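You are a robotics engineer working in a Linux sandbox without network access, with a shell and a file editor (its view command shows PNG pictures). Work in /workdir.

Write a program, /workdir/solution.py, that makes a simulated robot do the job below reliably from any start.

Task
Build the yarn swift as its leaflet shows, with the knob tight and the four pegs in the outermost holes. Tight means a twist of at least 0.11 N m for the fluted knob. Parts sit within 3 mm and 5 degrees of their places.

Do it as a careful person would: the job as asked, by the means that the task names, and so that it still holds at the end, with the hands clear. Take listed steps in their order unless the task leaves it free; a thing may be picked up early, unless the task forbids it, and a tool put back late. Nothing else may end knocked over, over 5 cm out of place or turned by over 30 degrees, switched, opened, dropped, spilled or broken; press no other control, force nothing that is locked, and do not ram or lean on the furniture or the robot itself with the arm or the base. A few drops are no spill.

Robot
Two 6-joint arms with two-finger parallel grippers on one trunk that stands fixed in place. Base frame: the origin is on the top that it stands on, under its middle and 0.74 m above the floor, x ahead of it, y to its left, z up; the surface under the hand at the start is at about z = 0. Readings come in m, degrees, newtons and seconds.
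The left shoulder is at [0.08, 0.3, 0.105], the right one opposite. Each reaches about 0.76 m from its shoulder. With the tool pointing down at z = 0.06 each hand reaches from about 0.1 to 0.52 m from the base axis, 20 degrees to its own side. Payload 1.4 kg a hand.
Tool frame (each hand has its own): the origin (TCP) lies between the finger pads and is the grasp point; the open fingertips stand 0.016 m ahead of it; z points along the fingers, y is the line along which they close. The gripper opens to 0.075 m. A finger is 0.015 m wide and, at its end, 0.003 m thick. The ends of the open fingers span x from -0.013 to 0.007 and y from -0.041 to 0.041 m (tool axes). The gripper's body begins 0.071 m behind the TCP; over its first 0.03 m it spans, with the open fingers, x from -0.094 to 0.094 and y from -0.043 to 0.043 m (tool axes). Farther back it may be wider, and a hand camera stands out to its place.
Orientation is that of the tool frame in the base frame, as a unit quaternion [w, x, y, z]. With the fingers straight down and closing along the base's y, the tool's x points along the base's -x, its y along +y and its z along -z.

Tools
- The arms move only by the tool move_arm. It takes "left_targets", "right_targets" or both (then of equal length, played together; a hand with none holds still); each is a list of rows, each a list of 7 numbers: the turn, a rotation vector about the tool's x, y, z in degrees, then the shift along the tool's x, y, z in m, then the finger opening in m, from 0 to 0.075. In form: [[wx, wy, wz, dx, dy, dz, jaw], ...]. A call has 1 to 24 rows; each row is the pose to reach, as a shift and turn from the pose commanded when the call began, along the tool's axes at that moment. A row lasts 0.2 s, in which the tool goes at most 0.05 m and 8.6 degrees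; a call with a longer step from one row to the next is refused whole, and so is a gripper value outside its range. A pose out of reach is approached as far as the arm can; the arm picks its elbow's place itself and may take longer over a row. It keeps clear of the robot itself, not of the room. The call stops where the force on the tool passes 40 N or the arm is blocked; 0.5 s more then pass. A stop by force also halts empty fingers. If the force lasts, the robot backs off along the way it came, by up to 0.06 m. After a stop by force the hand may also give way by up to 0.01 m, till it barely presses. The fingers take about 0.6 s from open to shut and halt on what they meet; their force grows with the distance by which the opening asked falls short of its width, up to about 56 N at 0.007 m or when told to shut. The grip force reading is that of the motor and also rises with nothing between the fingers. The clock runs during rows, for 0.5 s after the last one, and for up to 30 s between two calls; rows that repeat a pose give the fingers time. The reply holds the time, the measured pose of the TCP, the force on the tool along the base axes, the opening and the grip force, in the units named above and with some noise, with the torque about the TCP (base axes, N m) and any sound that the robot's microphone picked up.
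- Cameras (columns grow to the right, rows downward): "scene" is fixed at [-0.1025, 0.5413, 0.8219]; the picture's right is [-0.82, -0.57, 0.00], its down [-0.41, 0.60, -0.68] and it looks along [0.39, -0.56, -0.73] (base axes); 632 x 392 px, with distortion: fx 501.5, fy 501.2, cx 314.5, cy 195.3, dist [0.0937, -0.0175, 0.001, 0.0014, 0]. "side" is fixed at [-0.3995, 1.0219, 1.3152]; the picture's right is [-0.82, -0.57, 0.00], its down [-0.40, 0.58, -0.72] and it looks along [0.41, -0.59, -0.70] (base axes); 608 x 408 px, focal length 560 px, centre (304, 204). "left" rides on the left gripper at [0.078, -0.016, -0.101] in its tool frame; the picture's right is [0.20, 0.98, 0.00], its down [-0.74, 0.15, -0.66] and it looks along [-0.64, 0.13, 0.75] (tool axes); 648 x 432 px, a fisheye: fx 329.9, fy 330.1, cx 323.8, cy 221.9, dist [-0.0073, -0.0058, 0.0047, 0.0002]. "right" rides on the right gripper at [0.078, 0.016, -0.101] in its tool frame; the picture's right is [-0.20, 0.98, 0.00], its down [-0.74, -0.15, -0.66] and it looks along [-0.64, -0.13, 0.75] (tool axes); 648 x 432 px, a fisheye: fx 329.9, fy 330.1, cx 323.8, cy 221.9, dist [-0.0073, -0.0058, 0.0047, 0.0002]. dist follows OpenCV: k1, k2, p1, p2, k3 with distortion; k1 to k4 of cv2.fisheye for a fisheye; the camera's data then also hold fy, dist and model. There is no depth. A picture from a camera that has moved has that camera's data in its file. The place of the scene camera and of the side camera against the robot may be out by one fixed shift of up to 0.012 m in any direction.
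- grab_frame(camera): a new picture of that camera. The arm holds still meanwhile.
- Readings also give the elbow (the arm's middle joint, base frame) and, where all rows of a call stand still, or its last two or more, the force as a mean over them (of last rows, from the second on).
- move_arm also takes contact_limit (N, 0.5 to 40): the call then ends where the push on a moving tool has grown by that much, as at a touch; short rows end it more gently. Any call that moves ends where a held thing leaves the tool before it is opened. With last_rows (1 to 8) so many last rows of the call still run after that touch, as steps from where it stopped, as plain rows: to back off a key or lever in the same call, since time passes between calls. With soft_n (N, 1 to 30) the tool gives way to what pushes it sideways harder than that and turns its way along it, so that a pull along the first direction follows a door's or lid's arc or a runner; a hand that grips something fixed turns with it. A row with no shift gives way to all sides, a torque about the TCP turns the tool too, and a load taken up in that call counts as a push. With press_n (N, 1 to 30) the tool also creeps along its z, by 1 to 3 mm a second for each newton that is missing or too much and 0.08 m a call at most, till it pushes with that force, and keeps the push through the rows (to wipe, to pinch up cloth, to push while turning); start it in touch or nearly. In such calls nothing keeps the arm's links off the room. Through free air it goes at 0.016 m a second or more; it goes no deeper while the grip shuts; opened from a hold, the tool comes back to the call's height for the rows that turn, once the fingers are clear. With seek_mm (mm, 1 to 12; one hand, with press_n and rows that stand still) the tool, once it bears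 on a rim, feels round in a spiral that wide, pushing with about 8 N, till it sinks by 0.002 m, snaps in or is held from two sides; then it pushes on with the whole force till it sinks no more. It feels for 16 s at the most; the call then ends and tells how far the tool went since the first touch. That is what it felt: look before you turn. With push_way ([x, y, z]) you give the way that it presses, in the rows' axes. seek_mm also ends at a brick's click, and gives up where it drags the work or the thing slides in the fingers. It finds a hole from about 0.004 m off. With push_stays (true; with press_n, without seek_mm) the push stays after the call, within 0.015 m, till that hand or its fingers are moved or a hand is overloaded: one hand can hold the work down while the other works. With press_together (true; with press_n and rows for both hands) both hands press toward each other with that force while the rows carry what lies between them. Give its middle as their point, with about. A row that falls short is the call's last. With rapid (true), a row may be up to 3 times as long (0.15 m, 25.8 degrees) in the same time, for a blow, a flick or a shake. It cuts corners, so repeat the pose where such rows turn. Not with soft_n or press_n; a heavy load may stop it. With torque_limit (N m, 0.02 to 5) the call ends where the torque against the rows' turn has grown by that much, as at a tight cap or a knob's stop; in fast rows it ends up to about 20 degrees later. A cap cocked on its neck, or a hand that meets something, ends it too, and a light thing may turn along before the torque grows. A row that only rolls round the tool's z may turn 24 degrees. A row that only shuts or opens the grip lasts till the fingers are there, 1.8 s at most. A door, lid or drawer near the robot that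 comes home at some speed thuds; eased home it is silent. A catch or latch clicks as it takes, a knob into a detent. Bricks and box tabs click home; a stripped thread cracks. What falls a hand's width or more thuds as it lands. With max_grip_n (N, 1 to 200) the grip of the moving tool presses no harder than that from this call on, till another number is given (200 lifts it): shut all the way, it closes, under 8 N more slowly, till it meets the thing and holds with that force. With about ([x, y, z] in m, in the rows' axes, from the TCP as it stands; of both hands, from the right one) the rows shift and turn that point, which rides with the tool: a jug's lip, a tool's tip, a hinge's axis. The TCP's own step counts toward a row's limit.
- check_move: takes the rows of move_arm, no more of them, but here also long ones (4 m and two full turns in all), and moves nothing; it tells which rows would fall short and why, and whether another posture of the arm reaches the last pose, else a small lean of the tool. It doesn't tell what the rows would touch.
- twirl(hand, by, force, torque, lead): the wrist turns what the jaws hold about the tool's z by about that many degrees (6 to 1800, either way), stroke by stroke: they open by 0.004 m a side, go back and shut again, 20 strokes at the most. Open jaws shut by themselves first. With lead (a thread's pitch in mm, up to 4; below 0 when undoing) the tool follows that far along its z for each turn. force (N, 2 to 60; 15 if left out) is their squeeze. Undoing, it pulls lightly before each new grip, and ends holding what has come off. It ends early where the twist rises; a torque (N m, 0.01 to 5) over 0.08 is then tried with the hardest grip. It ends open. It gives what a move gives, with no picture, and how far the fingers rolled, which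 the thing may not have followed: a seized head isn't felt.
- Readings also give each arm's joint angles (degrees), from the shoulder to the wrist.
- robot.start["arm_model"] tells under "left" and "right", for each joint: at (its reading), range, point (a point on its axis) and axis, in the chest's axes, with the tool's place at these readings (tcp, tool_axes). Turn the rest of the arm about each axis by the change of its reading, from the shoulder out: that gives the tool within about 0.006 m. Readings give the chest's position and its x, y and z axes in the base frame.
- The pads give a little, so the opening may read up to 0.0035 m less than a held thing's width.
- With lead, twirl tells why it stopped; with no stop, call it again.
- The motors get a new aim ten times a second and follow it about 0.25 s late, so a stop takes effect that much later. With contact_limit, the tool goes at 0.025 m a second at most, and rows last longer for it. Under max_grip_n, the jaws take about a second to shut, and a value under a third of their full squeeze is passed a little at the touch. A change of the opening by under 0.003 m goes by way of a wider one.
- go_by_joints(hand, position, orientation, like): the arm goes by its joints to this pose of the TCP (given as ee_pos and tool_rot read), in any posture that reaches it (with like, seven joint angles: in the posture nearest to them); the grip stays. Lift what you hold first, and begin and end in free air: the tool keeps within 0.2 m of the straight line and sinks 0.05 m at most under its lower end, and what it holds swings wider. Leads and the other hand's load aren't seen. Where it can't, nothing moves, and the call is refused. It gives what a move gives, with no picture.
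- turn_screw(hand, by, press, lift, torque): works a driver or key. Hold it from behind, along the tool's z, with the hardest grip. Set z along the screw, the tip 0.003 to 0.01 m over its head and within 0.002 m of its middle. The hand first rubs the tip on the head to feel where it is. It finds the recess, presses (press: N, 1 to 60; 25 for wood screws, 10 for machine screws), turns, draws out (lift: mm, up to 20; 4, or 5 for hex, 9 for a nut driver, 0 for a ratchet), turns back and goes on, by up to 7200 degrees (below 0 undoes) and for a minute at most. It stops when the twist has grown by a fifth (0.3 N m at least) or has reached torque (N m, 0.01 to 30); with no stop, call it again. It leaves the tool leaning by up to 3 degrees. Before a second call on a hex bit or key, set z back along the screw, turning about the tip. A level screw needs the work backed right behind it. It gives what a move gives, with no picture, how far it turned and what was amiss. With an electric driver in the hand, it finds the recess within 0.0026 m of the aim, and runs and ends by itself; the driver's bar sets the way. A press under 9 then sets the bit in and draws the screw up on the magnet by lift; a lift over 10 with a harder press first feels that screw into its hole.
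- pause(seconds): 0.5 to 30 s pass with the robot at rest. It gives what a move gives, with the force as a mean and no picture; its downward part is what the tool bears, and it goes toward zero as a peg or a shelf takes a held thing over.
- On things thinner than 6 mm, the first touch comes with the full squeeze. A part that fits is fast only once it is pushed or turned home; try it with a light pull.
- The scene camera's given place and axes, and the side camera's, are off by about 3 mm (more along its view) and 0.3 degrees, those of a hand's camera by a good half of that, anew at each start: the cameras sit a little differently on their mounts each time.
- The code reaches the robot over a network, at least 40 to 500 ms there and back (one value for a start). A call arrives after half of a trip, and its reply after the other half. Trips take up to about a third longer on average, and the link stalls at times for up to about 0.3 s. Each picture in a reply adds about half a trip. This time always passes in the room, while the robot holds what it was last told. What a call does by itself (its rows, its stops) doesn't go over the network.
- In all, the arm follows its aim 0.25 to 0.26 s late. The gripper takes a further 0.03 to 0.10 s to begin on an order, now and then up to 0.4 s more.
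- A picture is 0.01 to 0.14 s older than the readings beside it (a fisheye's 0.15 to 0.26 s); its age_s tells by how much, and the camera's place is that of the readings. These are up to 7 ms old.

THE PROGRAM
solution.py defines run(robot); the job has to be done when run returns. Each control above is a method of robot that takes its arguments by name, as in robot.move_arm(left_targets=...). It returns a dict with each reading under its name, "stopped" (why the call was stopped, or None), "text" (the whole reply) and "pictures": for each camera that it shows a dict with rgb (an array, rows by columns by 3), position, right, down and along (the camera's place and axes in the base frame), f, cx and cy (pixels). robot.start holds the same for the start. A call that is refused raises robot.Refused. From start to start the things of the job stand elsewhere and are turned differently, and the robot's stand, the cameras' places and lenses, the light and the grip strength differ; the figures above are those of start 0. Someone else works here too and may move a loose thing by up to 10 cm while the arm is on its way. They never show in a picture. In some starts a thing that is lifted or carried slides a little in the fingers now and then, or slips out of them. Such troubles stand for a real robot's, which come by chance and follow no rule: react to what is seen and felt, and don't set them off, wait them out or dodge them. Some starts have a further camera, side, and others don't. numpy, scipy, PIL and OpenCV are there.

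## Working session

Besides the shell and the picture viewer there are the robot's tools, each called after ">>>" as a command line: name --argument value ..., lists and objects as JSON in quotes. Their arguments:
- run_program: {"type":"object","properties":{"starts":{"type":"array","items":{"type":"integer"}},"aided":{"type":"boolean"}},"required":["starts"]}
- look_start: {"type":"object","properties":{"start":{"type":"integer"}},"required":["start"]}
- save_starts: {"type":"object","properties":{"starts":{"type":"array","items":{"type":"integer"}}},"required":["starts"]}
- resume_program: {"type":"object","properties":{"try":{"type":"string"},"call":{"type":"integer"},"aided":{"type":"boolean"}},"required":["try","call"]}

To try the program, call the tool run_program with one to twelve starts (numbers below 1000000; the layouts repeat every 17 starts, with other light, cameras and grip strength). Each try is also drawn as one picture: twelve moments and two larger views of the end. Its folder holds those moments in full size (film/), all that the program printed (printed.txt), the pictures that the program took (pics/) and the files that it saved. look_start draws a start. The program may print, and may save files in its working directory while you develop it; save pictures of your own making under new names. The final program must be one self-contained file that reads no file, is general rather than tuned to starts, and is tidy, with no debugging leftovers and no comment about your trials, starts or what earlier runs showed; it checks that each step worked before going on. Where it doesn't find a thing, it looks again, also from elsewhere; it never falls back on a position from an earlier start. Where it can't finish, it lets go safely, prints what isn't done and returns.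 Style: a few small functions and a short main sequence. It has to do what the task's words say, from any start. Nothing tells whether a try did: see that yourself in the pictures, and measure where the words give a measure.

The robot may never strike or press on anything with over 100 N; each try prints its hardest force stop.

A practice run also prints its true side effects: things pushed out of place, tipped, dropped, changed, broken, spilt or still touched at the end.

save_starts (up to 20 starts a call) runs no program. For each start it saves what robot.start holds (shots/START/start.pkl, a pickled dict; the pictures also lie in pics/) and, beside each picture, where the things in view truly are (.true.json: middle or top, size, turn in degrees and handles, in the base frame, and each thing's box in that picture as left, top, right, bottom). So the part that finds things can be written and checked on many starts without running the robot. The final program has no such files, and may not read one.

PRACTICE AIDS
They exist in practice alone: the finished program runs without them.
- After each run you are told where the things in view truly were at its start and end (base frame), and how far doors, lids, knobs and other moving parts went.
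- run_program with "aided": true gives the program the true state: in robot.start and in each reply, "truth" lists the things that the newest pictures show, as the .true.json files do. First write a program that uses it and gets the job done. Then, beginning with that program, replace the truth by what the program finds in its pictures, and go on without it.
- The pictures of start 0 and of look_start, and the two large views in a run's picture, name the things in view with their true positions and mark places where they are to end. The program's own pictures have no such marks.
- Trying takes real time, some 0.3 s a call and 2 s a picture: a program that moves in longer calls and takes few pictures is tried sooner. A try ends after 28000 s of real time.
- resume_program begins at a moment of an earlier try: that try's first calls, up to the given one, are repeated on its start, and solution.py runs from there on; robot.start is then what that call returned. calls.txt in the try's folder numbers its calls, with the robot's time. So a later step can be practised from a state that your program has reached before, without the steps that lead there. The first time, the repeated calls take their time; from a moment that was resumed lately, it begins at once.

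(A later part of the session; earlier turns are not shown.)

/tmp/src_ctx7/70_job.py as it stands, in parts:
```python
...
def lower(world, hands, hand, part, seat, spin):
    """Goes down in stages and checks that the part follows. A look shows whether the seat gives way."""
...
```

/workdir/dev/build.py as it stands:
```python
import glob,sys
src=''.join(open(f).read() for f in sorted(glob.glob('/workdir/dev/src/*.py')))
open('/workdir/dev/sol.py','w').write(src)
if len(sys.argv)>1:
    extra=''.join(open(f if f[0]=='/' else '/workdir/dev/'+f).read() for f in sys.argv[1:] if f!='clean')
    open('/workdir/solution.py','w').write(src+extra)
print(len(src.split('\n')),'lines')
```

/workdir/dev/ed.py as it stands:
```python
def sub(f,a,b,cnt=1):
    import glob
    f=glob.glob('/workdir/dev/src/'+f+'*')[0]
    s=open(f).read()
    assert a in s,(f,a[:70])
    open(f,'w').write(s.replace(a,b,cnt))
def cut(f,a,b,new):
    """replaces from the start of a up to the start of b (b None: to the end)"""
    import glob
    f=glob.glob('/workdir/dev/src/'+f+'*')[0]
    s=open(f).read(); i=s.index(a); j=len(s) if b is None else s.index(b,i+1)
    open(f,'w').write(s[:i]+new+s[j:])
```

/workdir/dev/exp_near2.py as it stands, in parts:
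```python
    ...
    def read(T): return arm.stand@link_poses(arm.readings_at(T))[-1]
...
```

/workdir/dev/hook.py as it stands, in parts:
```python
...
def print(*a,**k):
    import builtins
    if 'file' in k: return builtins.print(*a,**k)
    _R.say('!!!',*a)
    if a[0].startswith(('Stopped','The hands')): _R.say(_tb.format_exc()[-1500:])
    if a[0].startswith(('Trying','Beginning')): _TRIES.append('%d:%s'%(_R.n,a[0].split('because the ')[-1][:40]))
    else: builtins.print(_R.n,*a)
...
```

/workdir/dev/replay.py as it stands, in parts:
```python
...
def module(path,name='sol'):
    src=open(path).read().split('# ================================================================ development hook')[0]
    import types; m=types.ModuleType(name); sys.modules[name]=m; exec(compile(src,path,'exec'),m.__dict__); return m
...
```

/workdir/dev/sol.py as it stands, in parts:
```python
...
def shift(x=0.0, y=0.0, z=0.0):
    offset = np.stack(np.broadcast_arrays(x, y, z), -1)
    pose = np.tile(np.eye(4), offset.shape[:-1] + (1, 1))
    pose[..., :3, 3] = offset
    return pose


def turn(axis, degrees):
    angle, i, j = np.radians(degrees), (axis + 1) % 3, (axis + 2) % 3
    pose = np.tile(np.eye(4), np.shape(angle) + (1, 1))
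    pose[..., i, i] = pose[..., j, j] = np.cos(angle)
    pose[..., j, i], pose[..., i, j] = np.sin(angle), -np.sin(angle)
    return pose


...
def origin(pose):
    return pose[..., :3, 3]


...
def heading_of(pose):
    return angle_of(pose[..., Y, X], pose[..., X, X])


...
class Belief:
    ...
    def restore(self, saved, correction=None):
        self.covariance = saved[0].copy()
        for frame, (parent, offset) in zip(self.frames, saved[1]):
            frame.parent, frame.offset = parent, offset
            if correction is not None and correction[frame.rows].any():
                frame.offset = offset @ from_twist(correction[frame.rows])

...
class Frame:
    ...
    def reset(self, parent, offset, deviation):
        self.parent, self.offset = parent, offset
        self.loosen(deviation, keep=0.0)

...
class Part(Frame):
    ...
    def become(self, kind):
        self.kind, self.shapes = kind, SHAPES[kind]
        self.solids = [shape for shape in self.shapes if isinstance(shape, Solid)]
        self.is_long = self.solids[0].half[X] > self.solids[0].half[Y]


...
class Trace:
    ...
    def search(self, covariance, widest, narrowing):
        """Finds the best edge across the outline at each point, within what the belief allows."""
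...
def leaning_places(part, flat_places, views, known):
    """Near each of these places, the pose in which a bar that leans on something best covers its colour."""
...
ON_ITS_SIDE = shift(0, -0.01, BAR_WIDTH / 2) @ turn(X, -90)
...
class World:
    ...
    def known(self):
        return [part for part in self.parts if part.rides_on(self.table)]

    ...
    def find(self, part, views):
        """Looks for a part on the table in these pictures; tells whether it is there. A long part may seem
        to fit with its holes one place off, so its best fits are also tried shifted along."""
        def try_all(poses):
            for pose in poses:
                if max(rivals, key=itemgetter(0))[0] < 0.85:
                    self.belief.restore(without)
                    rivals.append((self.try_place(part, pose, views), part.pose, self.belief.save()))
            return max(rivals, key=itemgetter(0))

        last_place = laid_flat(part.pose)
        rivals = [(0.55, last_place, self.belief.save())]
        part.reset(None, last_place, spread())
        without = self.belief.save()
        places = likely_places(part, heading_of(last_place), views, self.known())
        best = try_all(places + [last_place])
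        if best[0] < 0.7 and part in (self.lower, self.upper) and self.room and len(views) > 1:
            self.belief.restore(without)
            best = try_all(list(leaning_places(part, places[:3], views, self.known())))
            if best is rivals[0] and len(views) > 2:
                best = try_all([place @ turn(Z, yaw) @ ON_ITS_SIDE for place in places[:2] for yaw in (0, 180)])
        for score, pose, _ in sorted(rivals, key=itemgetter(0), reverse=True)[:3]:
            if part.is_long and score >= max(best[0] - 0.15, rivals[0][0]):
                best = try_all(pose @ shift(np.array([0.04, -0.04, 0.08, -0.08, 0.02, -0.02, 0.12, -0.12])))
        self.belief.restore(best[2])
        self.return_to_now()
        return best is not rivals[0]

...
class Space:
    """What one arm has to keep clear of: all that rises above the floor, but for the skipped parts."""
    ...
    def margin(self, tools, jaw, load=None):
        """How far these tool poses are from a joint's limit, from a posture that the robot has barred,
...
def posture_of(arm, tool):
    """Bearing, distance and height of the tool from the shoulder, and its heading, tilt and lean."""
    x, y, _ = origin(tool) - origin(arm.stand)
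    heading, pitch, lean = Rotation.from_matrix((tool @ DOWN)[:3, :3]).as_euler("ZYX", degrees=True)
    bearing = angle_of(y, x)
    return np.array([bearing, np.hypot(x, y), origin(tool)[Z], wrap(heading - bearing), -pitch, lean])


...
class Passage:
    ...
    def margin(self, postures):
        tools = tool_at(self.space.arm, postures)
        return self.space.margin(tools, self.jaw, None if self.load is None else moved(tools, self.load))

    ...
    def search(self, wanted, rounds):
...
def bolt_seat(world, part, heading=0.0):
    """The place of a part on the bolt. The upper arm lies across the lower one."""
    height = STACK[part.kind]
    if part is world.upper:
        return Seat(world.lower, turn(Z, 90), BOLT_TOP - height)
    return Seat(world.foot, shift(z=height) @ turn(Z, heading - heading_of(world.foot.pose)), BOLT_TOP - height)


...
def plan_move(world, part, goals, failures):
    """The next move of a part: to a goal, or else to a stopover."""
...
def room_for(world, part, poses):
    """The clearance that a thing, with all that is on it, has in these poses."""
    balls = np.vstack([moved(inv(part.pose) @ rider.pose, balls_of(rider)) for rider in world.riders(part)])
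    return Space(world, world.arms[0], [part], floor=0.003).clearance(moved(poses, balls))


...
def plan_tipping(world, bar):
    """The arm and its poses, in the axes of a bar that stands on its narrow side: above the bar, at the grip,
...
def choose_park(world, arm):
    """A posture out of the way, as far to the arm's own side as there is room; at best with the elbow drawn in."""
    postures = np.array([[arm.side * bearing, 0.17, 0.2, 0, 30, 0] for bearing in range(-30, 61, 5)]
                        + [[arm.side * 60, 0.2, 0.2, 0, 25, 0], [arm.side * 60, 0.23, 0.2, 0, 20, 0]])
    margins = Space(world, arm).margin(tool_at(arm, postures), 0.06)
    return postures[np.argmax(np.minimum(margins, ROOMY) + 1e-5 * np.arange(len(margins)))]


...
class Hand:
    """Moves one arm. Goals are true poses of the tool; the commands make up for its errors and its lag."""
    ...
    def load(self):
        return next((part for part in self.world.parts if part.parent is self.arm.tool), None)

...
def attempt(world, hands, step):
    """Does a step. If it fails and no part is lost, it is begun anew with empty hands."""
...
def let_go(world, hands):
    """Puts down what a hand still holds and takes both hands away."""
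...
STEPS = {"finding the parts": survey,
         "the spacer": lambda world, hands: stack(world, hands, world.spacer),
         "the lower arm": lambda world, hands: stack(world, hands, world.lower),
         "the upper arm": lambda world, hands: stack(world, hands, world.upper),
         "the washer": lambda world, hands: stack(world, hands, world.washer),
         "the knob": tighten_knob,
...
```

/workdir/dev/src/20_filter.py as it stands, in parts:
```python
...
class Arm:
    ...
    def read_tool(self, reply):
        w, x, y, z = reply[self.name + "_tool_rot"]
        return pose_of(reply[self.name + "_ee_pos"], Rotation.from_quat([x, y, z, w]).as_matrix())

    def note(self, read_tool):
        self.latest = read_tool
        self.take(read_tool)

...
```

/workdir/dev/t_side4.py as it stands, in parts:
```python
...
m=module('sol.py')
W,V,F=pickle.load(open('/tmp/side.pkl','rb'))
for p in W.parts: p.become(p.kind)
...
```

```bash
cd /workdir/dev; export OMP_NUM_THREADS=1 OPENBLAS_NUM_THREADS=1; python - <<'E'
from ed import *
sub('40','''        best = try_all(places + [last_place])
        if best[0] < 0.7 and part in (self.lower, self.upper) and self.room and len(views) > 1:
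            self.belief.restore(without)
            best = try_all(list(leaning_places(part, places[:3], views, self.known())))
            if best is rivals[0] and len(views) > 2:
                best = try_all([place @ turn(Z, yaw) @ ON_ITS_SIDE for place in places[:2] for yaw in (0, 180)])
        for score, pose, _ in sorted(rivals, key=itemgetter(0), reverse=True)[:3]:
            if part.is_long and score >= max(best[0] - 0.15, rivals[0][0]):
                best = try_all(pose @ shift(np.array([0.04, -0.04, 0.08, -0.08, 0.02, -0.02, 0.12, -0.12])))
''','''        best, may_have_fallen = try_all(places + [last_place]), part in (self.lower, self.upper) and self.room
        if best[0] < 0.7 and may_have_fallen and len(views) > 1:
            self.belief.restore(without)
            best = try_all(list(leaning_places(part, places[:3], views, self.known())))
        for score, pose, _ in sorted(rivals, key=itemgetter(0), reverse=True)[:3]:
            if part.is_long and score >= max(best[0] - 0.15, rivals[0][0]):
                best = try_all(pose @ shift(np.array([0.04, -0.04, 0.08, -0.08, 0.02, -0.02, 0.12, -0.12])))
        if best is rivals[0] and may_have_fallen and len(views) > 2:
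            best = try_all([place @ turn(Z, yaw) @ ON_ITS_SIDE for place in places[:1] for yaw in (0, 180)])
''')
E
python build.py; grep -n "^def plan_move" -A45 src/50_plan.py; cat > t_side5.py <<'E'
from replay import *
import time
m=module('sol.py')
W,V,F=pickle.load(open('/tmp/side.pkl','rb'))
for p in W.parts: p.become(p.kind)
for a in W.arms: a.park=m.choose_park(W,a)
print(W.find(W.lower,V[:3]),W.lower.pose)
bar=W.lower
place=bar.pose@m.inv(m.ON_ITS_SIDE)
for p in W.known(): print(p.kind, m.origin(m.inv(place)@p.pose).round(3), round(float(m.heading_of(m.inv(place)@p.pose))))
for y in np.arange(-2,6)*0.015: print(round(y,3), m.room_for(W,bar,place@m.shift(0,[y,y-0.027])))
arm,way=m.plan_tipping(W,W.lower); print(arm.name); T=W.lower.pose@way
for t in T: print(m.origin(t),m.posture_of(arm,t).round(2))
print(m.Space(W,arm,[W.lower]).margin(T,0.032))
try: print(m.plan_move(W,bar,[m.bolt_seat(W,bar,m.heading_of(W.foot.pose))],1))
except m.Trouble as t: print('Trouble',t)
E
timeout 200 python t_side5.py
```

```text
2062 lines
401:def plan_move(world, part, goals, failures):
402-    """The next move of a part: to a goal, or else to a stopover."""
403-    move = goals and Moves(world, part, goals).best(ROOMY, failures)
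404-    if not move and (stops := stopovers(world, part)):
405-        move = Moves(world, part, stops).best(onward_margins(world, part, stops, goals) if goals else ROOMY, failures)
406-    if not move:
407-        raise Trouble(f"no hand can bring the {part.kind} to its place")
408-    return move
409-
410-
411-def slides(start, ends):
412-    """Poses along the straight ways on the table from one pose to others, by share of the way and by end."""
413-    shares = np.linspace(0, 1, 9)[:, None]
414-    steps = shift(*np.moveaxis(shares[..., None] * origin(ends - start), -1, 0))
415-    return steps @ start @ turn(Z, shares * wrap(heading_of(ends) - heading_of(start)))
416-
417-
418-def room_for(world, part, poses):
419-    """The clearance that a thing, with all that is on it, has in these poses."""
420-    balls = np.vstack([moved(inv(part.pose) @ rider.pose, balls_of(rider)) for rider in world.riders(part)])
421-    return Space(world, world.arms[0], [part], floor=0.003).clearance(moved(poses, balls))
422-
423-
424-def plan_drag(world, part, end):
425-    """The margin, arm, handling and grip for sliding a part, or the foot with the arms on it, to a pose.
426-    After a setback some chance makes for another grip."""
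427-    handling = SLIDING.get(part.kind, TIGHT_KNOB if world.knob.rides_on(part) else BOLT_END)
428-    way = slides(part.pose, end[None])
429-    tools = np.vstack([shift(z=handling.lift) @ way[[0, -1]], way])[:, None] @ handling.turns[:, None] @ handling.grips
430-    margins = np.array([Space(world, arm, [part], floor=0.003).margin(tools, handling.opening).min(0)
431-                        for arm in world.arms])
432-    chance = 0.004 * min(world.setbacks, 2) * np.random.default_rng(world.setbacks).random(margins.shape)
433-    score = np.minimum(margins, ROOMY) - (margins < 0) - handling.dislike + chance
434-    a, t, g = best = np.unravel_index(np.argmax(score), margins.shape)
435-    margin = min(margins[best], room_for(world, part, way[2:]).min())
436-    return margin, world.arms[a], handling, handling.turns[t] @ handling.grips[g]
437-
438-
439-def plan_tipping(world, bar):
440-    """The arm and its poses, in the axes of a bar that stands on its narrow side: above the bar, at the grip,
441-    leaning it over where it has room to fall, and drawn out."""
442-    place, shares = bar.pose @ inv(ON_ITS_SIDE), np.linspace(0, 1, 5)
443-    aside = max(np.arange(5) * 0.015, key=lambda y: room_for(world, bar, place @ shift(0, [y, y - 0.027])).min())
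444-    leaning = shift(0, aside * shares - 0.01, 0.004 * shares) @ turn(X, 44 * shares) @ shift(0, 0.01)
445-    grips = (TIPPING.turns[:, None] @ TIPPING.grips).reshape(-1, 1, 4, 4)
446-    ways = np.hstack([shift(z=TIPPING.lift) @ grips, leaning @ grips, leaning[-1] @ grips @ shift(z=-0.04)])
True [[ 0.7376 -0.0001  0.6753  0.3763]
 [-0.6753 -0.      0.7376  0.2606]
 [-0.     -1.     -0.0001  0.0168]
 [ 0.      0.      0.      1.    ]]
foot [ 0.095 -0.248  0.001] 44
lower arm [-0.    -0.01   0.017] 0
upper arm [ 0.411 -0.499 -0.   ] 100
block [ 0.081 -0.09  -0.   ] 36
spacer [ 0.095 -0.248  0.026] 44
washer [ 0.311 -0.263  0.   ] 42
knob [ 0.054 -0.422 -0.   ] 69
peg [ 0.027 -0.129  0.009] 36
peg [ 0.063 -0.103  0.009] 36
peg [ 0.099 -0.076  0.009] 36
peg [ 0.135 -0.05   0.009] 36
-0.03 [-0.0205 -0.0205]
-0.015 [-0.0095 -0.0206]
0.0 [-0.0027 -0.0188]
0.015 [-0.0137 -0.0077]
0.03 [-0.0246 -0.0027]
0.045 [-0.0283 -0.0173]
0.06 [-0.0283 -0.0231]
0.075 [-0.0253 -0.0283]
left
[0.3241 0.322  0.081 ] [  4.76   0.26   0.08 -47.23  10.    -0.  ]
[0.3241 0.322  0.031 ] [  4.76   0.26   0.03 -47.23  10.    -0.  ]
[0.3225 0.3203 0.0333] [  4.41   0.26   0.03 -48.81   9.81  11.16]
[0.3208 0.3184 0.0345] [  4.04   0.26   0.03 -50.29   9.26  22.3 ]
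[0.3192 0.3166 0.0344] [  3.67   0.26   0.03 -51.63   8.37  33.4 ]
[0.3178 0.3151 0.0332] [  3.35   0.26   0.03 -52.81   7.17  44.43]
[0.2942 0.2996 0.0616] [ -0.1    0.23   0.06 -49.36   7.17  44.43]
[0.025  0.0161 0.0154 0.0139 0.0117 0.009  0.0231]
Trouble no hand can bring the lower arm to its place
```

```bash
cd /workdir/dev; export OMP_NUM_THREADS=1 OPENBLAS_NUM_THREADS=1; python - <<'E'
from ed import *
sub('50','''    leaning it over where it has room to fall, and drawn out."""
    place, shares = bar.pose @ inv(ON_ITS_SIDE), np.linspace(0, 1, 5)
    aside = max(np.arange(5) * 0.015, key=lambda y: room_for(world, bar, place @ shift(0, [y, y - 0.027])).min())
    leaning = shift(0, aside * shares - 0.01, 0.004 * shares) @ turn(X, 44 * shares) @ shift(0, 0.01)
''','''    sliding it to where it has room to fall, leaning it over, and drawn out."""
    place, (x, y) = bar.pose @ inv(ON_ITS_SIDE), np.mgrid[-0.09:0.1:0.03, -0.015:0.05:0.015].reshape(2, -1)
    room = np.minimum(room_for(world, bar, place @ shift(x, y)), room_for(world, bar, place @ shift(x, y - 0.027)))
    k = np.argmax(np.minimum(room, 0.01) - 0.03 * np.hypot(x, y))
    slid, lean = np.array([0, 0.5, 1, 1, 1, 1]), np.array([0, 0, 0, 15, 30, 44])
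    leaning = shift(x[k] * slid, y[k] * slid - 0.01, 0.004 * slid) @ turn(X, lean) @ shift(0, 0.01)
''')
sub('40','''            best = try_all([place @ turn(Z, yaw) @ ON_ITS_SIDE for place in places[:1] for yaw in (0, 180)])''','''            best = try_all([place @ turn(Z, yaw) @ ON_ITS_SIDE for place in places[:1] for yaw in (0, 180)])''')
s=open('t_side5.py').read()
s=s.replace("print(W.find(W.lower,V[:3]),W.lower.pose)","W.lower.reset(W.table,m.shift(0.3763,0.2606,0.0168)@m.turn(2,-42.5)@m.turn(0,-90),W.STANDING)")
s=s.replace("for y in np.arange(-2,6)*0.015: print(round(y,3), m.room_for(W,bar,place@m.shift(0,[y,y-0.027])))","for x in np.arange(-3,4)*0.03: print(round(x,3), [round(1000*float(m.room_for(W,bar,place@m.shift(x,[y,y-0.027])).min())) for y in np.arange(-1,4)*0.015])")
open('t_side5.py','w').write(s)
E
python build.py; timeout 200 python t_side5.py
```

```text
2064 lines
foot [ 0.095 -0.248  0.001] 44
lower arm [-0.    -0.01   0.017] 0
upper arm [ 0.411 -0.499 -0.   ] 100
block [ 0.081 -0.09  -0.   ] 36
spacer [ 0.095 -0.248  0.026] 44
washer [ 0.311 -0.263  0.   ] 42
knob [ 0.054 -0.422 -0.   ] 69
peg [ 0.027 -0.129  0.009] 36
peg [ 0.063 -0.103  0.009] 36
peg [ 0.099 -0.076  0.009] 36
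peg [ 0.135 -0.05   0.009] 36
-0.09 [-20, -13, -1, 11, 21]
-0.06 [-21, -19, -7, 3, 17]
-0.03 [-21, -21, -13, 1, 0]
0.0 [-21, -19, -14, -25, -28]
0.03 [-21, -25, -36, -43, -54]
0.06 [-34, -47, -54, -65, -72]
0.09 [-54, -62, -74, -83, -94]
left
[0.3536 0.295  0.0809] [ -0.98   0.29   0.08 -41.52  10.     0.  ]
[0.3536 0.295  0.0309] [ -0.98   0.29   0.03 -41.52  10.     0.  ]
[0.3466 0.3319 0.033 ] [  6.34   0.29   0.03 -48.84  10.     0.  ]
[0.3397 0.3687 0.035 ] [ 13.8    0.29   0.03 -56.3   10.     0.  ]
[0.3341 0.3625 0.0365] [ 12.85   0.28   0.04 -57.97   9.66  15.22]
[0.3284 0.3563 0.0358] [ 11.85   0.27   0.04 -59.39   8.65  30.38]
[0.3233 0.3508 0.0332] [ 10.91   0.27   0.03 -60.4    7.18  44.44]
[0.2997 0.3353 0.0615] [  8.37   0.24   0.06 -57.86   7.18  44.44]
[0.025  0.0161 0.0181 0.0201 0.0175 0.0136 0.009  0.025 ]
Trouble no hand can bring the lower arm to its place
```

```bash
cd /workdir/dev; export OMP_NUM_THREADS=1 OPENBLAS_NUM_THREADS=1; cat > /tmp/side_exp.py <<'E'

def _experiment(robot):
    import pickle,base64,zlib,io
    class U(pickle.Unpickler):
        def find_class(s,mod,name): return globals()[name] if mod=='sol' else super().find_class(mod,name)
    W,_=U(io.BytesIO(zlib.decompress(base64.b64decode(_STATE)))).load()
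    for p in W.parts: p.become(p.kind)
    W.setbacks=0
    for a in W.arms:
        a.barred=[]; a.note(a.read_tool(robot.start)); a.park=choose_park(W,a)
    hands={arm:Hand(robot,W,arm) for arm in W.arms}; left,right=hands.values(); left.partner,right.partner=right,left
    for h in hands.values(): h.jaw=h.width=robot.start[h.arm.name+'_gripper_width']; h.jaw=min(h.jaw,0.075)
    search(left,W.lower,[],origin(W.lower.pose))
    attempt(W,hands,STEPS['the lower arm'])
    print('lower arm done')
    let_go(W,hands)
_whole=_run
def _run(robot): (_experiment if robot.start['time_s']>1 else _whole)(robot)
E
grep -n "class Arm" -A45 src/20_filter.py src/10_geometry.py | head -90; python build.py hook.py /tmp/side_state.py /tmp/side_exp.py; sed -n 93,96p /workdir/runs/048_start2018/calls.txt
```

```text
src/20_filter.py:99:class Arm:
src/20_filter.py-100-    """The model of one robot arm, with the errors of its base, its joints and its camera."""
src/20_filter.py-101-
src/20_filter.py-102-    PLAY = spread(0.7, 0.7, 0.7, 0.2, 0.2, 0.2)
src/20_filter.py-103-
src/20_filter.py-104-    def __init__(self, table, name, start):
src/20_filter.py-105-        belief, self.name, self.side = table.belief, name, 1 if name == "left" else -1
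src/20_filter.py-106-        self.stand = shift(0.06, 0.3 * self.side, 0.105)
src/20_filter.py-107-        self.park, self.barred = np.array([0, 0.17, 0.2, 0, 30, 0]), []
src/20_filter.py-108-        self.base = link = Frame(belief, table, self.stand, spread(13, 6, 7, 0.5, 1, 0.4))
src/20_filter.py-109-        self.links = []
src/20_filter.py-110-        for (_, axis), error in zip(LINKS, (0.5, 0.7, 0.8, 3, 2, 2.5)):
src/20_filter.py-111-            link = Frame(belief, link, deviation=error * np.eye(6)[3 + axis])
src/20_filter.py-112-            self.links.append(link)
src/20_filter.py-113-        self.tool = Frame(belief, link, FLANGE, self.PLAY)
src/20_filter.py-114-        tool = self.read_tool(start)
src/20_filter.py-115-        self.mount = inv(tool) @ camera_pose(start["pictures"][name])
src/20_filter.py-116-        self.camera = Frame(belief, self.tool, self.mount, spread(1.5, 1.5, 1.5, 0.25, 0.25, 0.25))
src/20_filter.py-117-        self.joints = joints_for(inv(self.stand) @ tool)
src/20_filter.py-118-        self.note(tool)
src/20_filter.py-119-        belief.observe(self.tool, table, tool, spread(4, 4, 4))
src/20_filter.py-120-
src/20_filter.py-121-    def read_tool(self, reply):
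src/20_filter.py-122-        w, x, y, z = reply[self.name + "_tool_rot"]
src/20_filter.py-123-        return pose_of(reply[self.name + "_ee_pos"], Rotation.from_quat([x, y, z, w]).as_matrix())
src/20_filter.py-124-
src/20_filter.py-125-    def note(self, read_tool):
src/20_filter.py-126-        self.latest = read_tool
src/20_filter.py-127-        self.take(read_tool)
src/20_filter.py-128-
src/20_filter.py-129-    def take(self, read_tool):
src/20_filter.py-130-        """Follows a reading. The farther the arm has gone, the less is known of its play."""
src/20_filter.py-131-        joints = joints_for(inv(self.stand) @ read_tool)
src/20_filter.py-132-        keep = 0.99 * np.exp(-norm(joints - self.joints) / 25)
src/20_filter.py-133-        self.joints = joints
src/20_filter.py-134-        for frame, (link, axis), angle in zip(self.links, LINKS, joints):
src/20_filter.py-135-            frame.given = link @ turn(axis, angle)
src/20_filter.py-136-        self.tool.offset = from_twist(keep * to_twist(self.tool.offset))
src/20_filter.py-137-        self.tool.loosen(np.sqrt(1 - keep ** 2) * self.PLAY, keep)
src/20_filter.py-138-
src/20_filter.py-139-    def errors(self):
src/20_filter.py-140-        return np.array([to_twist(frame.offset)[3 + axis] for frame, (_, axis) in zip(self.links, LINKS)])
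src/20_filter.py-141-
src/20_filter.py-142-    def readings_at(self, tools):
src/20_filter.py-143-        """What the joints read when the tool truly has these poses."""
src/20_filter.py-144-        return joints_for(inv(self.base.pose) @ tools @ inv(self.tool.offset)) - self.errors()
2064 lines
93 204.6 s move_arm
94 206.5 s move_arm
95 208.7 s move_arm
96 208.9 s grab_frame
```

>>> resume_program --try "048_start2018" --call 95

```text
start 2018: the program ran to its end; ended at 407 s after 73 calls; force stops 0; side effects: none; picture: runs/050_start2018/film.png
truly, at the start (base frame, m): swift foot middle [0.36, 0.008, 0.045], turned -95.0 degrees; thick spacer middle [0.157, -0.224, 0.011], turned -46.0 degrees; nylon washer middle [0.434, -0.135, 0.004], turned 9.0 degrees; lower swift arm middle [0.405, 0.302, 0.01], turned -20.0 degrees; upper swift arm middle [0.35, -0.375, 0.01], turned 58.0 degrees; swift peg middle [0.319, 0.155, 0.072], turned -95.0 degrees; swift peg middle [0.364, 0.151, 0.072], turned -95.0 degrees; swift peg middle [0.409, 0.147, 0.072], turned -95.0 degrees; swift peg middle [0.454, 0.143, 0.072], turned -95.0 degrees; fluted knob middle [0.139, -0.079, 0.013], turned -32.0 degrees; tulip bloom middle [0.4, 0.45, 0.02], turned -90.0 degrees; peg block middle [0.386, 0.149, 0.012], turned -95.0 degrees; tulip bloom middle [0.3, 0.45, 0.02], turned -90.0 degrees; tulip bloom middle [0.35, 0.525, 0.02], turned -90.0 degrees; tulip bloom middle [0.45, 0.525, 0.02], turned -90.0 degrees; tulip bloom middle [0.25, 0.525, 0.02], turned -90.0 degrees
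truly, at the end (base frame, m): swift foot middle [0.238, 0.044, 0.045], turned -120.0 degrees; thick spacer middle [0.237, 0.044, 0.037], turned -132.0 degrees; nylon washer middle [0.434, -0.135, 0.004], turned 9.0 degrees; lower swift arm middle [0.238, 0.044, 0.058], turned -11.0 degrees; upper swift arm middle [0.35, -0.375, 0.01], turned 58.0 degrees; swift peg middle [0.314, 0.155, 0.072], turned -99.0 degrees; swift peg middle [0.359, 0.148, 0.072], turned -99.0 degrees; swift peg middle [0.403, 0.141, 0.072], turned -99.0 degrees; swift peg middle [0.447, 0.134, 0.072], turned -91.0 degrees; fluted knob middle [0.139, -0.079, 0.013], turned -32.0 degrees; tulip bloom middle [0.25, 0.525, 0.02], turned -90.0 degrees; tulip bloom middle [0.3, 0.45, 0.02], turned -90.0 degrees; tulip bloom middle [0.35, 0.525, 0.02], turned -90.0 degrees; tulip bloom middle [0.4, 0.45, 0.02], turned -90.0 degrees; tulip bloom middle [0.45, 0.525, 0.02], turned -90.0 degrees; clay planter middle [0.37, 0.75, 0.023], turned -90.0 degrees
72 lower arm done
73 retries 0 calls 73 sim 407 real 290
```

View /workdir/runs/050_start2018/film.png

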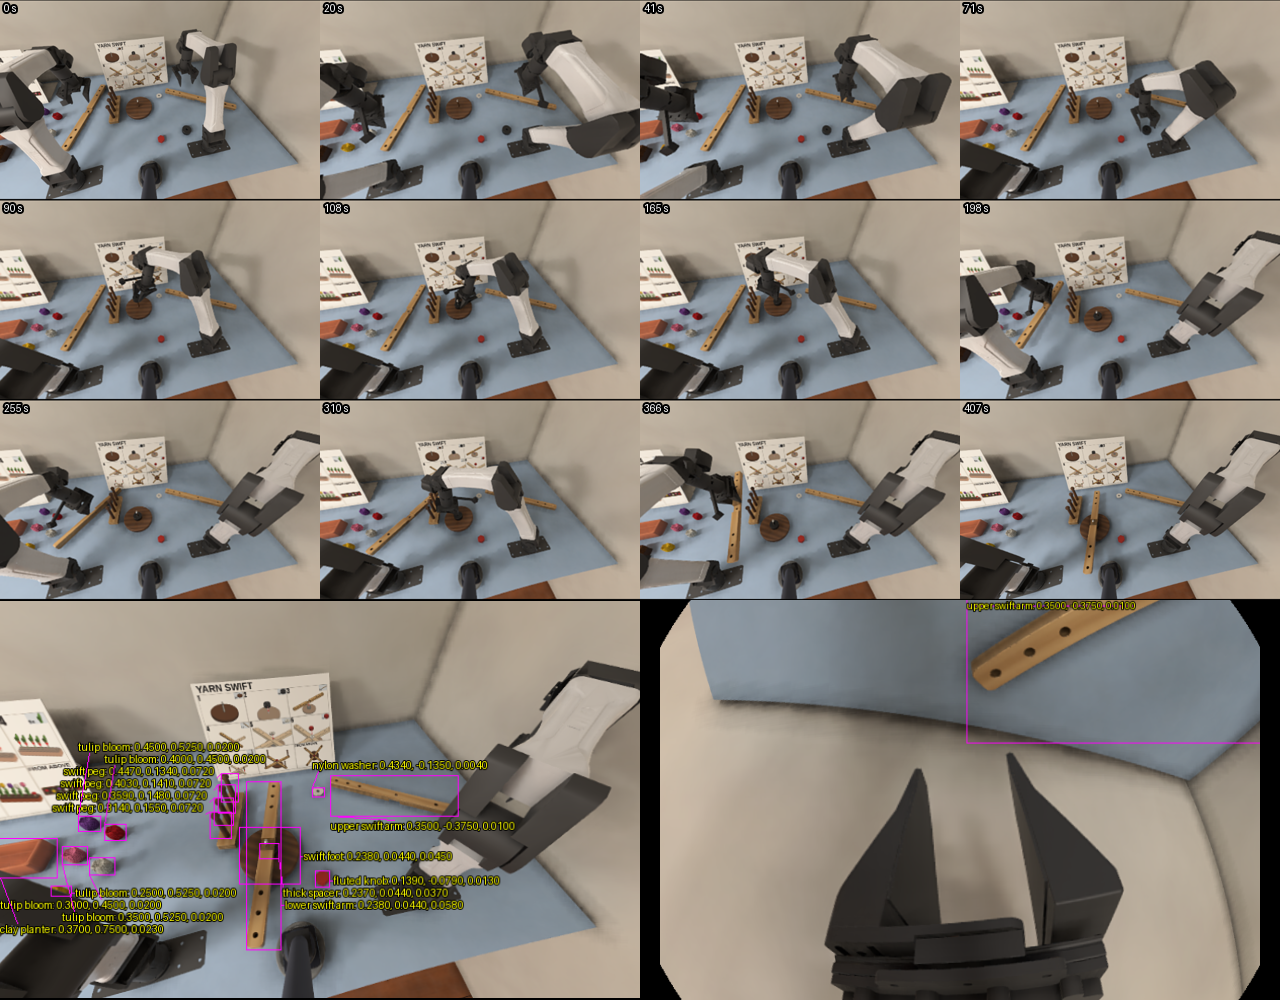

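```bash
cd /workdir/dev; cp versions/final_v12.py ../solution.py; cut -c1-190 /workdir/runs/050_start2018/trace.txt | head -75; ls /workdir/runs | tail -5
```

```text
  1   210 r search>travel>park 3 tcp [174.4 -498.8 199.8] lag [0.1 0.4 -0.4 0.3 0.0 0.1] miss [-0.6 0.4 -0.1] w 39.6 
  2   212 l search>travel 4 tcp [282.0 279.3 169.6] lag [0.1 -0.2 0.1 0.2 -0.3 0.3] miss [1.6 -0.0 -0.5] w 59.8 
  3   212   LOOK search foo100/40 upp100/14 blo26/40 spa97/40 was90/22 peg78/64 peg67/62 peg0/40 peg0/6
  3   212   FIND lower arm False 1 [0.09 0.09 0.25 0.19 0.22 0.08 0.13 0.05 0.08 0.07 0.05 0.16 0.05 0.10 0.11 0.24 0.15] [380.0 270.0 0.0]
  4   220 l search>travel 13 tcp [364.9 223.5 96.0] lag [-0.3 0.0 0.1 -0.2 -0.2 -0.1] miss [-0.1 2.1 0.2] w 59.8 
  5   220   LOOK search blo22/40 peg44/59 peg9/33 peg16/72 peg0/29
  5   220   FIND lower arm False 2 [0.04 0.15 0.07 0.23 0.12 0.11 0.19 0.23 0.09 0.21 0.19 0.14 0.10 0.26 0.26 0.08 0.20 0.26 0.16 0.11 0.12 0.14 0.12 0.14 0.17 0.19] [380.0 270.0 0.0]
  6   237 l search>travel 24 tcp [371.6 318.4 99.9] lag [0.2 -0.2 0.2 -0.1 -0.1 0.4] miss [0.2 -0.9 0.1] w 59.8 
  7   237   LOOK search blo74/40 kno100/19 peg100/12 peg100/15 peg16/6
  7   237   FIND lower arm True 3 [0.16 0.17 0.21 0.19 0.23 0.15 0.17 0.07 0.17 0.20 0.24 0.21 0.23 0.20 0.24 0.21 0.20 0.20 0.18 0.18 0.09 0.19 0.16 0.16 0.16 0.26 0.71 0.49] [320.1 312.3 1
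  8   256 l travel 9 tcp [357.5 292.8 80.5] lag [0.2 -0.4 0.3 -0.1 -0.4 0.1] miss [1.1 0.2 -0.3] w 49.9 
  9   256   LOOK  foo100/40 low82/40 upp94/34 blo33/40 spa97/40 was87/16 peg97/68 peg91/34
 10   258 l settle 6 tcp [360.3 295.6 33.0] lag [0.0 0.2 0.3 -0.2 -0.3 0.0] miss [0.9 0.6 2.0] w 49.9 
 11   260 l set_jaw 3 tcp [359.2 295.8 31.4] lag [-0.1 0.1 -0.1 -0.0 -0.2 -0.1] miss [-0.2 0.8 0.4] w 19.6 
 12   264 l  14 tcp [351.0 328.1 33.9] lag [-0.3 -0.5 0.5 -0.6 0.8 0.2] miss [-0.1 -1.1 -0.7] w 19.6 
 13   267 l  14 tcp [341.9 319.5 31.3] lag [-0.3 -0.4 0.4 -0.5 0.6 0.0] miss [0.3 -0.2 -1.1] w 19.6 
 14   269 l set_jaw 3 tcp [341.5 319.8 31.5] lag [-0.2 -0.5 0.5 -0.6 0.2 0.3] miss [-0.0 0.2 -0.9] w 31.7 
 15   271 l  6 tcp [313.6 310.9 57.6] lag [-0.3 -0.2 0.1 -0.2 0.1 0.1] miss [-0.5 1.0 -1.0] w 31.5 
 16   273 l rise 5 tcp [313.5 311.7 87.1] lag [-0.1 -0.2 -0.0 0.0 -0.1 -0.1] miss [-0.1 0.8 -0.5] w 31.5 
 17   276 l search>travel 13 tcp [274.1 312.3 100.0] lag [0.1 -0.0 0.0 -0.0 -0.2 0.1] miss [0.0 0.1 -0.1] w 31.5 
 18   276   LOOK search foo100/40 blo25/40 peg91/52 peg90/65 peg75/62 peg13/59
 18   276   FIND lower arm True 1 [0.24 0.43 0.22 0.06 0.36 0.09 0.11 0.12 0.55 0.90] [359.1 297.0 0.4]
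 18   276   SITE 0.01/25 [-45.0 30.0 -0.2]
 18   276 === PICK foot right [285.7 22.7 0.2] posture [55.01 0.39 0.07 34.02 10.06 0.10]
 19   294 l pick>travel>park 11 tcp [161.9 473.6 200.9] lag [-0.1 0.3 -0.1 -0.1 -0.3 0.8] miss [-1.0 -0.6 0.2] w 31.5 
 20   300 r pick>travel 24 tcp [285.8 22.2 114.1] lag [-0.0 0.2 -0.4 0.3 0.2 -0.4] miss [-0.0 -0.5 -0.1] w 39.6 
 21   300   LOOK pick foo100/40 low79/53 blo51/40 spa52/40 peg80/40 peg100/40
 22   302 r pick>settle 4 tcp [289.9 25.8 99.2] lag [-0.0 -0.4 0.6 -0.6 0.2 0.1] miss [0.2 -0.2 -0.2] w 39.6 
 23   302   LOOK pick foo94/40 low96/53 blo57/40 spa51/40 peg86/40 peg100/34
 24   305 r pick>settle 4 tcp [290.2 25.1 72.9] lag [-0.0 -0.1 -0.2 0.2 0.1 0.1] miss [0.2 -0.4 -1.6] w 39.6 
 25   307 r pick>settle 4 tcp [291.4 26.1 75.8] lag [-0.0 0.2 -0.0 0.1 0.2 -0.3] miss [0.3 0.3 1.5] w 39.6 
 26   308 r pick>set_jaw 3 tcp [291.2 25.5 73.7] lag [-0.1 0.2 -0.4 0.4 0.3 -0.2] miss [0.2 -0.3 -0.6] w 9.7 
 27   310 r pick>settle 5 tcp [288.3 22.5 83.0] lag [-0.1 -2.9 -3.0 2.0 0.2 -0.1] miss [-2.3 -3.5 -31.9] w 9.7 
 28   312 r pick>settle 4 tcp [289.3 25.2 86.3] lag [-0.0 -3.2 -1.7 1.2 -0.4 0.1] miss [-2.0 -1.1 -28.3] w 9.7 
 29   313 r pick>settle 4 tcp [289.4 25.5 95.3] lag [-0.1 -4.1 -1.5 0.9 -0.5 0.2] miss [-1.8 -0.6 -19.3] w 9.7 
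 30   315 r pick>settle 4 tcp [289.6 24.3 106.0] lag [-0.0 -4.1 -1.2 0.2 -0.5 0.2] miss [-1.6 -1.7 -8.5] w 9.7 
 31   317 r pick>settle 4 tcp [290.1 24.3 106.9] lag [-0.0 -3.6 -2.2 0.8 -0.4 0.0] miss [-1.1 -1.7 -7.6] w 9.7 
 32   318 r pick>settle 4 tcp [290.4 25.7 112.7] lag [-0.1 -3.3 -1.9 0.3 -0.4 0.0] miss [-0.8 -0.2 -1.7] w 9.7 
 33   318   LOOK pick foo*92/40 low95/44 blo91/35 spa40/40 peg74/35 peg97/40  inhand [12.2 0.1 71.9]
 33   318 === PUT foot right [240.7 52.7 0.0] posture [62.87 0.40 0.07 1.30 10.21 -0.05]
 34   328 r travel 8 tcp [239.3 50.8 110.5] lag [-0.0 -3.5 -2.1 0.4 -0.2 0.0] miss [0.0 -1.0 -3.4] w 9.7 
 35   330 r  9 tcp [239.8 49.8 75.9] lag [-0.1 -2.8 -1.1 -1.0 0.1 -0.3] miss [-0.4 -2.1 5.7] w 9.7 
 36   332 r  3 tcp [240.0 49.0 75.9] lag [0.0 -3.1 -2.0 0.4 -0.3 0.0] miss [0.2 -0.8 0.0] w 9.7 
 37   333 r set_jaw 3 tcp [242.7 55.0 97.9] lag [-0.0 -0.6 -0.6 0.4 -0.2 0.0] miss [-1.3 -0.6 -6.9] w 39.6 
 38   335 r rise 6 tcp [241.9 54.9 139.3] lag [-0.1 0.4 -0.3 0.2 -0.1 0.1] miss [-0.7 -0.0 1.4] w 39.6 
 39   335   LOOK check_seat foo100/40 low84/60 blo67/40 spa53/40 was4/25 peg91/62 peg22/9
 39   335 === PICK lower arm left [360.7 295.1 0.2] posture [-4.69 0.33 0.02 -37.97 10.17 0.06]
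 40   342 r pick>travel>park 23 tcp [179.0 -498.3 201.0] lag [-0.1 0.0 0.0 0.1 -0.0 0.1] miss [0.5 -0.4 0.2] w 39.6 
 41   347 l pick>travel 17 tcp [383.3 274.3 69.8] lag [-0.2 0.3 -0.1 -0.1 0.1 0.2] miss [-0.8 1.0 1.4] w 59.6 
 42   347   LOOK pick foo95/40 low95/96 upp100/31 blo51/40 spa0/7 was100/9 peg95/61 peg99/64
 43   349 l pick>settle 4 tcp [389.0 271.8 45.5] lag [-0.1 0.2 0.3 -0.2 -0.2 0.4] miss [0.8 1.0 2.4] w 59.6 
 44   349   LOOK pick foo33/24 low94/99 upp100/33 blo59/40 was100/5 peg99/50 peg100/73
 45   352 l pick>settle 5 tcp [389.2 271.6 20.2] lag [-0.3 0.2 0.3 -0.1 -0.1 0.4] miss [1.3 1.2 2.2] w 59.6 
 46   354 l pick>settle 4 tcp [389.4 271.4 20.1] lag [-0.2 0.3 0.2 -0.1 -0.0 0.2] miss [1.0 1.2 2.1] w 59.6 
 47   356 l pick>settle 4 tcp [388.7 270.8 19.0] lag [-0.2 0.1 0.3 -0.4 -0.0 0.2] miss [0.3 0.6 1.1] w 59.6 
 48   357 l pick>set_jaw 3 tcp [389.1 270.9 18.7] lag [-0.3 0.2 0.2 -0.0 0.1 0.1] miss [0.8 0.7 0.7] w 33.6 
 49   359 l pick>settle 6 tcp [386.4 270.9 61.7] lag [-0.2 -0.4 -0.7 0.6 0.1 0.1] miss [-1.6 0.6 -5.9] w 33.6 
 50   359   LOOK pick foo94/39 low*84/83 upp100/32 blo56/40 was100/6 peg96/56 peg98/73  inhand [36.0 -0.1 12.3]
 50   359 === PUT lower arm left [242.5 44.3 48.1] posture [-50.62 0.34 0.07 39.75 10.23 0.55]
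 51   366 l travel 13 tcp [325.2 193.2 171.1] lag [-0.0 -0.5 -0.3 -0.1 -0.8 0.0] miss [-0.2 2.0 -5.4] w 33.6 
 52   369 l travel 12 tcp [276.2 37.3 121.3] lag [-0.3 -0.4 -0.1 0.5 -0.2 -0.1] miss [2.5 -0.3 -3.5] w 33.6 
 53   369   LOOK align foo100/40 low*83/83 upp96/61 blo42/40 spa93/16 was90/32 peg100/70 peg100/65 peg0/40 peg0/4  inhand [35.5 -0.3 11.6] off [8.3 -1.7 54.9]
 54   372 l align>settle 4 tcp [274.4 40.8 108.5] lag [-0.4 -0.8 -0.0 0.3 -0.1 -0.2] miss [2.3 0.7 -5.4] w 33.6 
 55   374 l align>settle 4 tcp [274.5 40.6 109.7] lag [-0.3 -0.5 -0.1 0.3 -0.0 -0.1] miss [1.7 0.4 -4.2] w 33.6 
 56   375 l align>settle 4 tcp [273.7 40.5 112.0] lag [-0.3 -1.0 0.4 -0.2 -0.1 -0.2] miss [1.0 0.3 -1.8] w 33.6 
 57   377 l align>settle 4 tcp [273.3 40.5 113.3] lag [-0.2 -1.0 0.4 -0.1 -0.3 -0.0] miss [0.7 0.4 -0.7] w 33.6 
 58   377   LOOK align foo100/40 low*85/83 upp96/61 blo44/40 spa66/24 was84/32 peg98/70 peg100/49 peg0/30  inhand [35.5 -0.3 11.4] off [1.5 0.7 47.3]
 59   380 l align>settle 3 tcp [274.0 40.7 112.7] lag [-0.4 -1.2 0.4 -0.1 -0.2 -0.1] miss [1.1 0.7 -1.1] w 33.6 
 60   381 l align>settle 4 tcp [273.9 40.2 113.4] lag [-0.3 -1.1 0.5 -0.2 -0.1 -0.1] miss [0.9 0.2 -0.5] w 33.6 
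 61   383 l slide_down 4 tcp [272.5 41.0 99.1] lag [-0.3 -0.9 0.2 -0.1 -0.1 -0.1] miss [0.1 1.1 -0.4] w 33.6 
 62   383   LOOK slide_down foo100/40 low*82/83 upp95/61 blo42/40 spa73/26 was60/28 peg96/66 peg100/40 peg0/18  inhand [35.4 -0.3 11.3] off [0.6 1.1 33.2]
 63   386 l slide_down 4 tcp [272.0 40.1 86.4] lag [-0.3 -0.7 0.4 -0.2 0.1 -0.1] miss [0.0 0.1 1.2] w 33.6 
 64   386   LOOK slide_down foo100/40 low*86/70 upp94/54 blo47/40 spa59/27 was62/24 peg96/57 peg100/40 peg0/12  inhand [35.5 -0.4 11.3] off [-0.4 -0.1 20.3]
 65   388 l slide_down 4 tcp [272.0 40.1 73.9] lag [-0.2 -0.7 0.4 -0.4 -0.3 0.3] miss [-0.2 0.5 1.6] w 33.6 
 66   388   LOOK slide_down foo100/40 low*66/70 upp100/40 blo51/40 spa56/30 was65/20 peg86/59 peg100/40 peg0/8  inhand [35.5 -0.4 11.3] off [-0.3 0.3 7.7]
048_start2020
048_start2021
048_start2022
048_start2025
050_start2018
```

```bash
cd /workdir/dev; export OMP_NUM_THREADS=1 OPENBLAS_NUM_THREADS=1; pkill -f t_lean2.py; python build.py clean; python lint.py; cp ../solution.py versions/v13.py; diff versions/final_v12.py ../solution.py | grep -c '^[<>]'; python -c "
import ast,sys; s=open('/workdir/solution.py').read(); ast.parse(s); print(max(map(len,s.split('\n'))), 'open(' in s, 'pickle' in s, 'truth' in s)"; ls /workdir/runs | grep -c _start30; ls /workdir/shots | grep -c '^30[0-9][0-9]$'
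```

```text
2064 lines
unused top run
long function find 27
62
119 False False False
1
0
```

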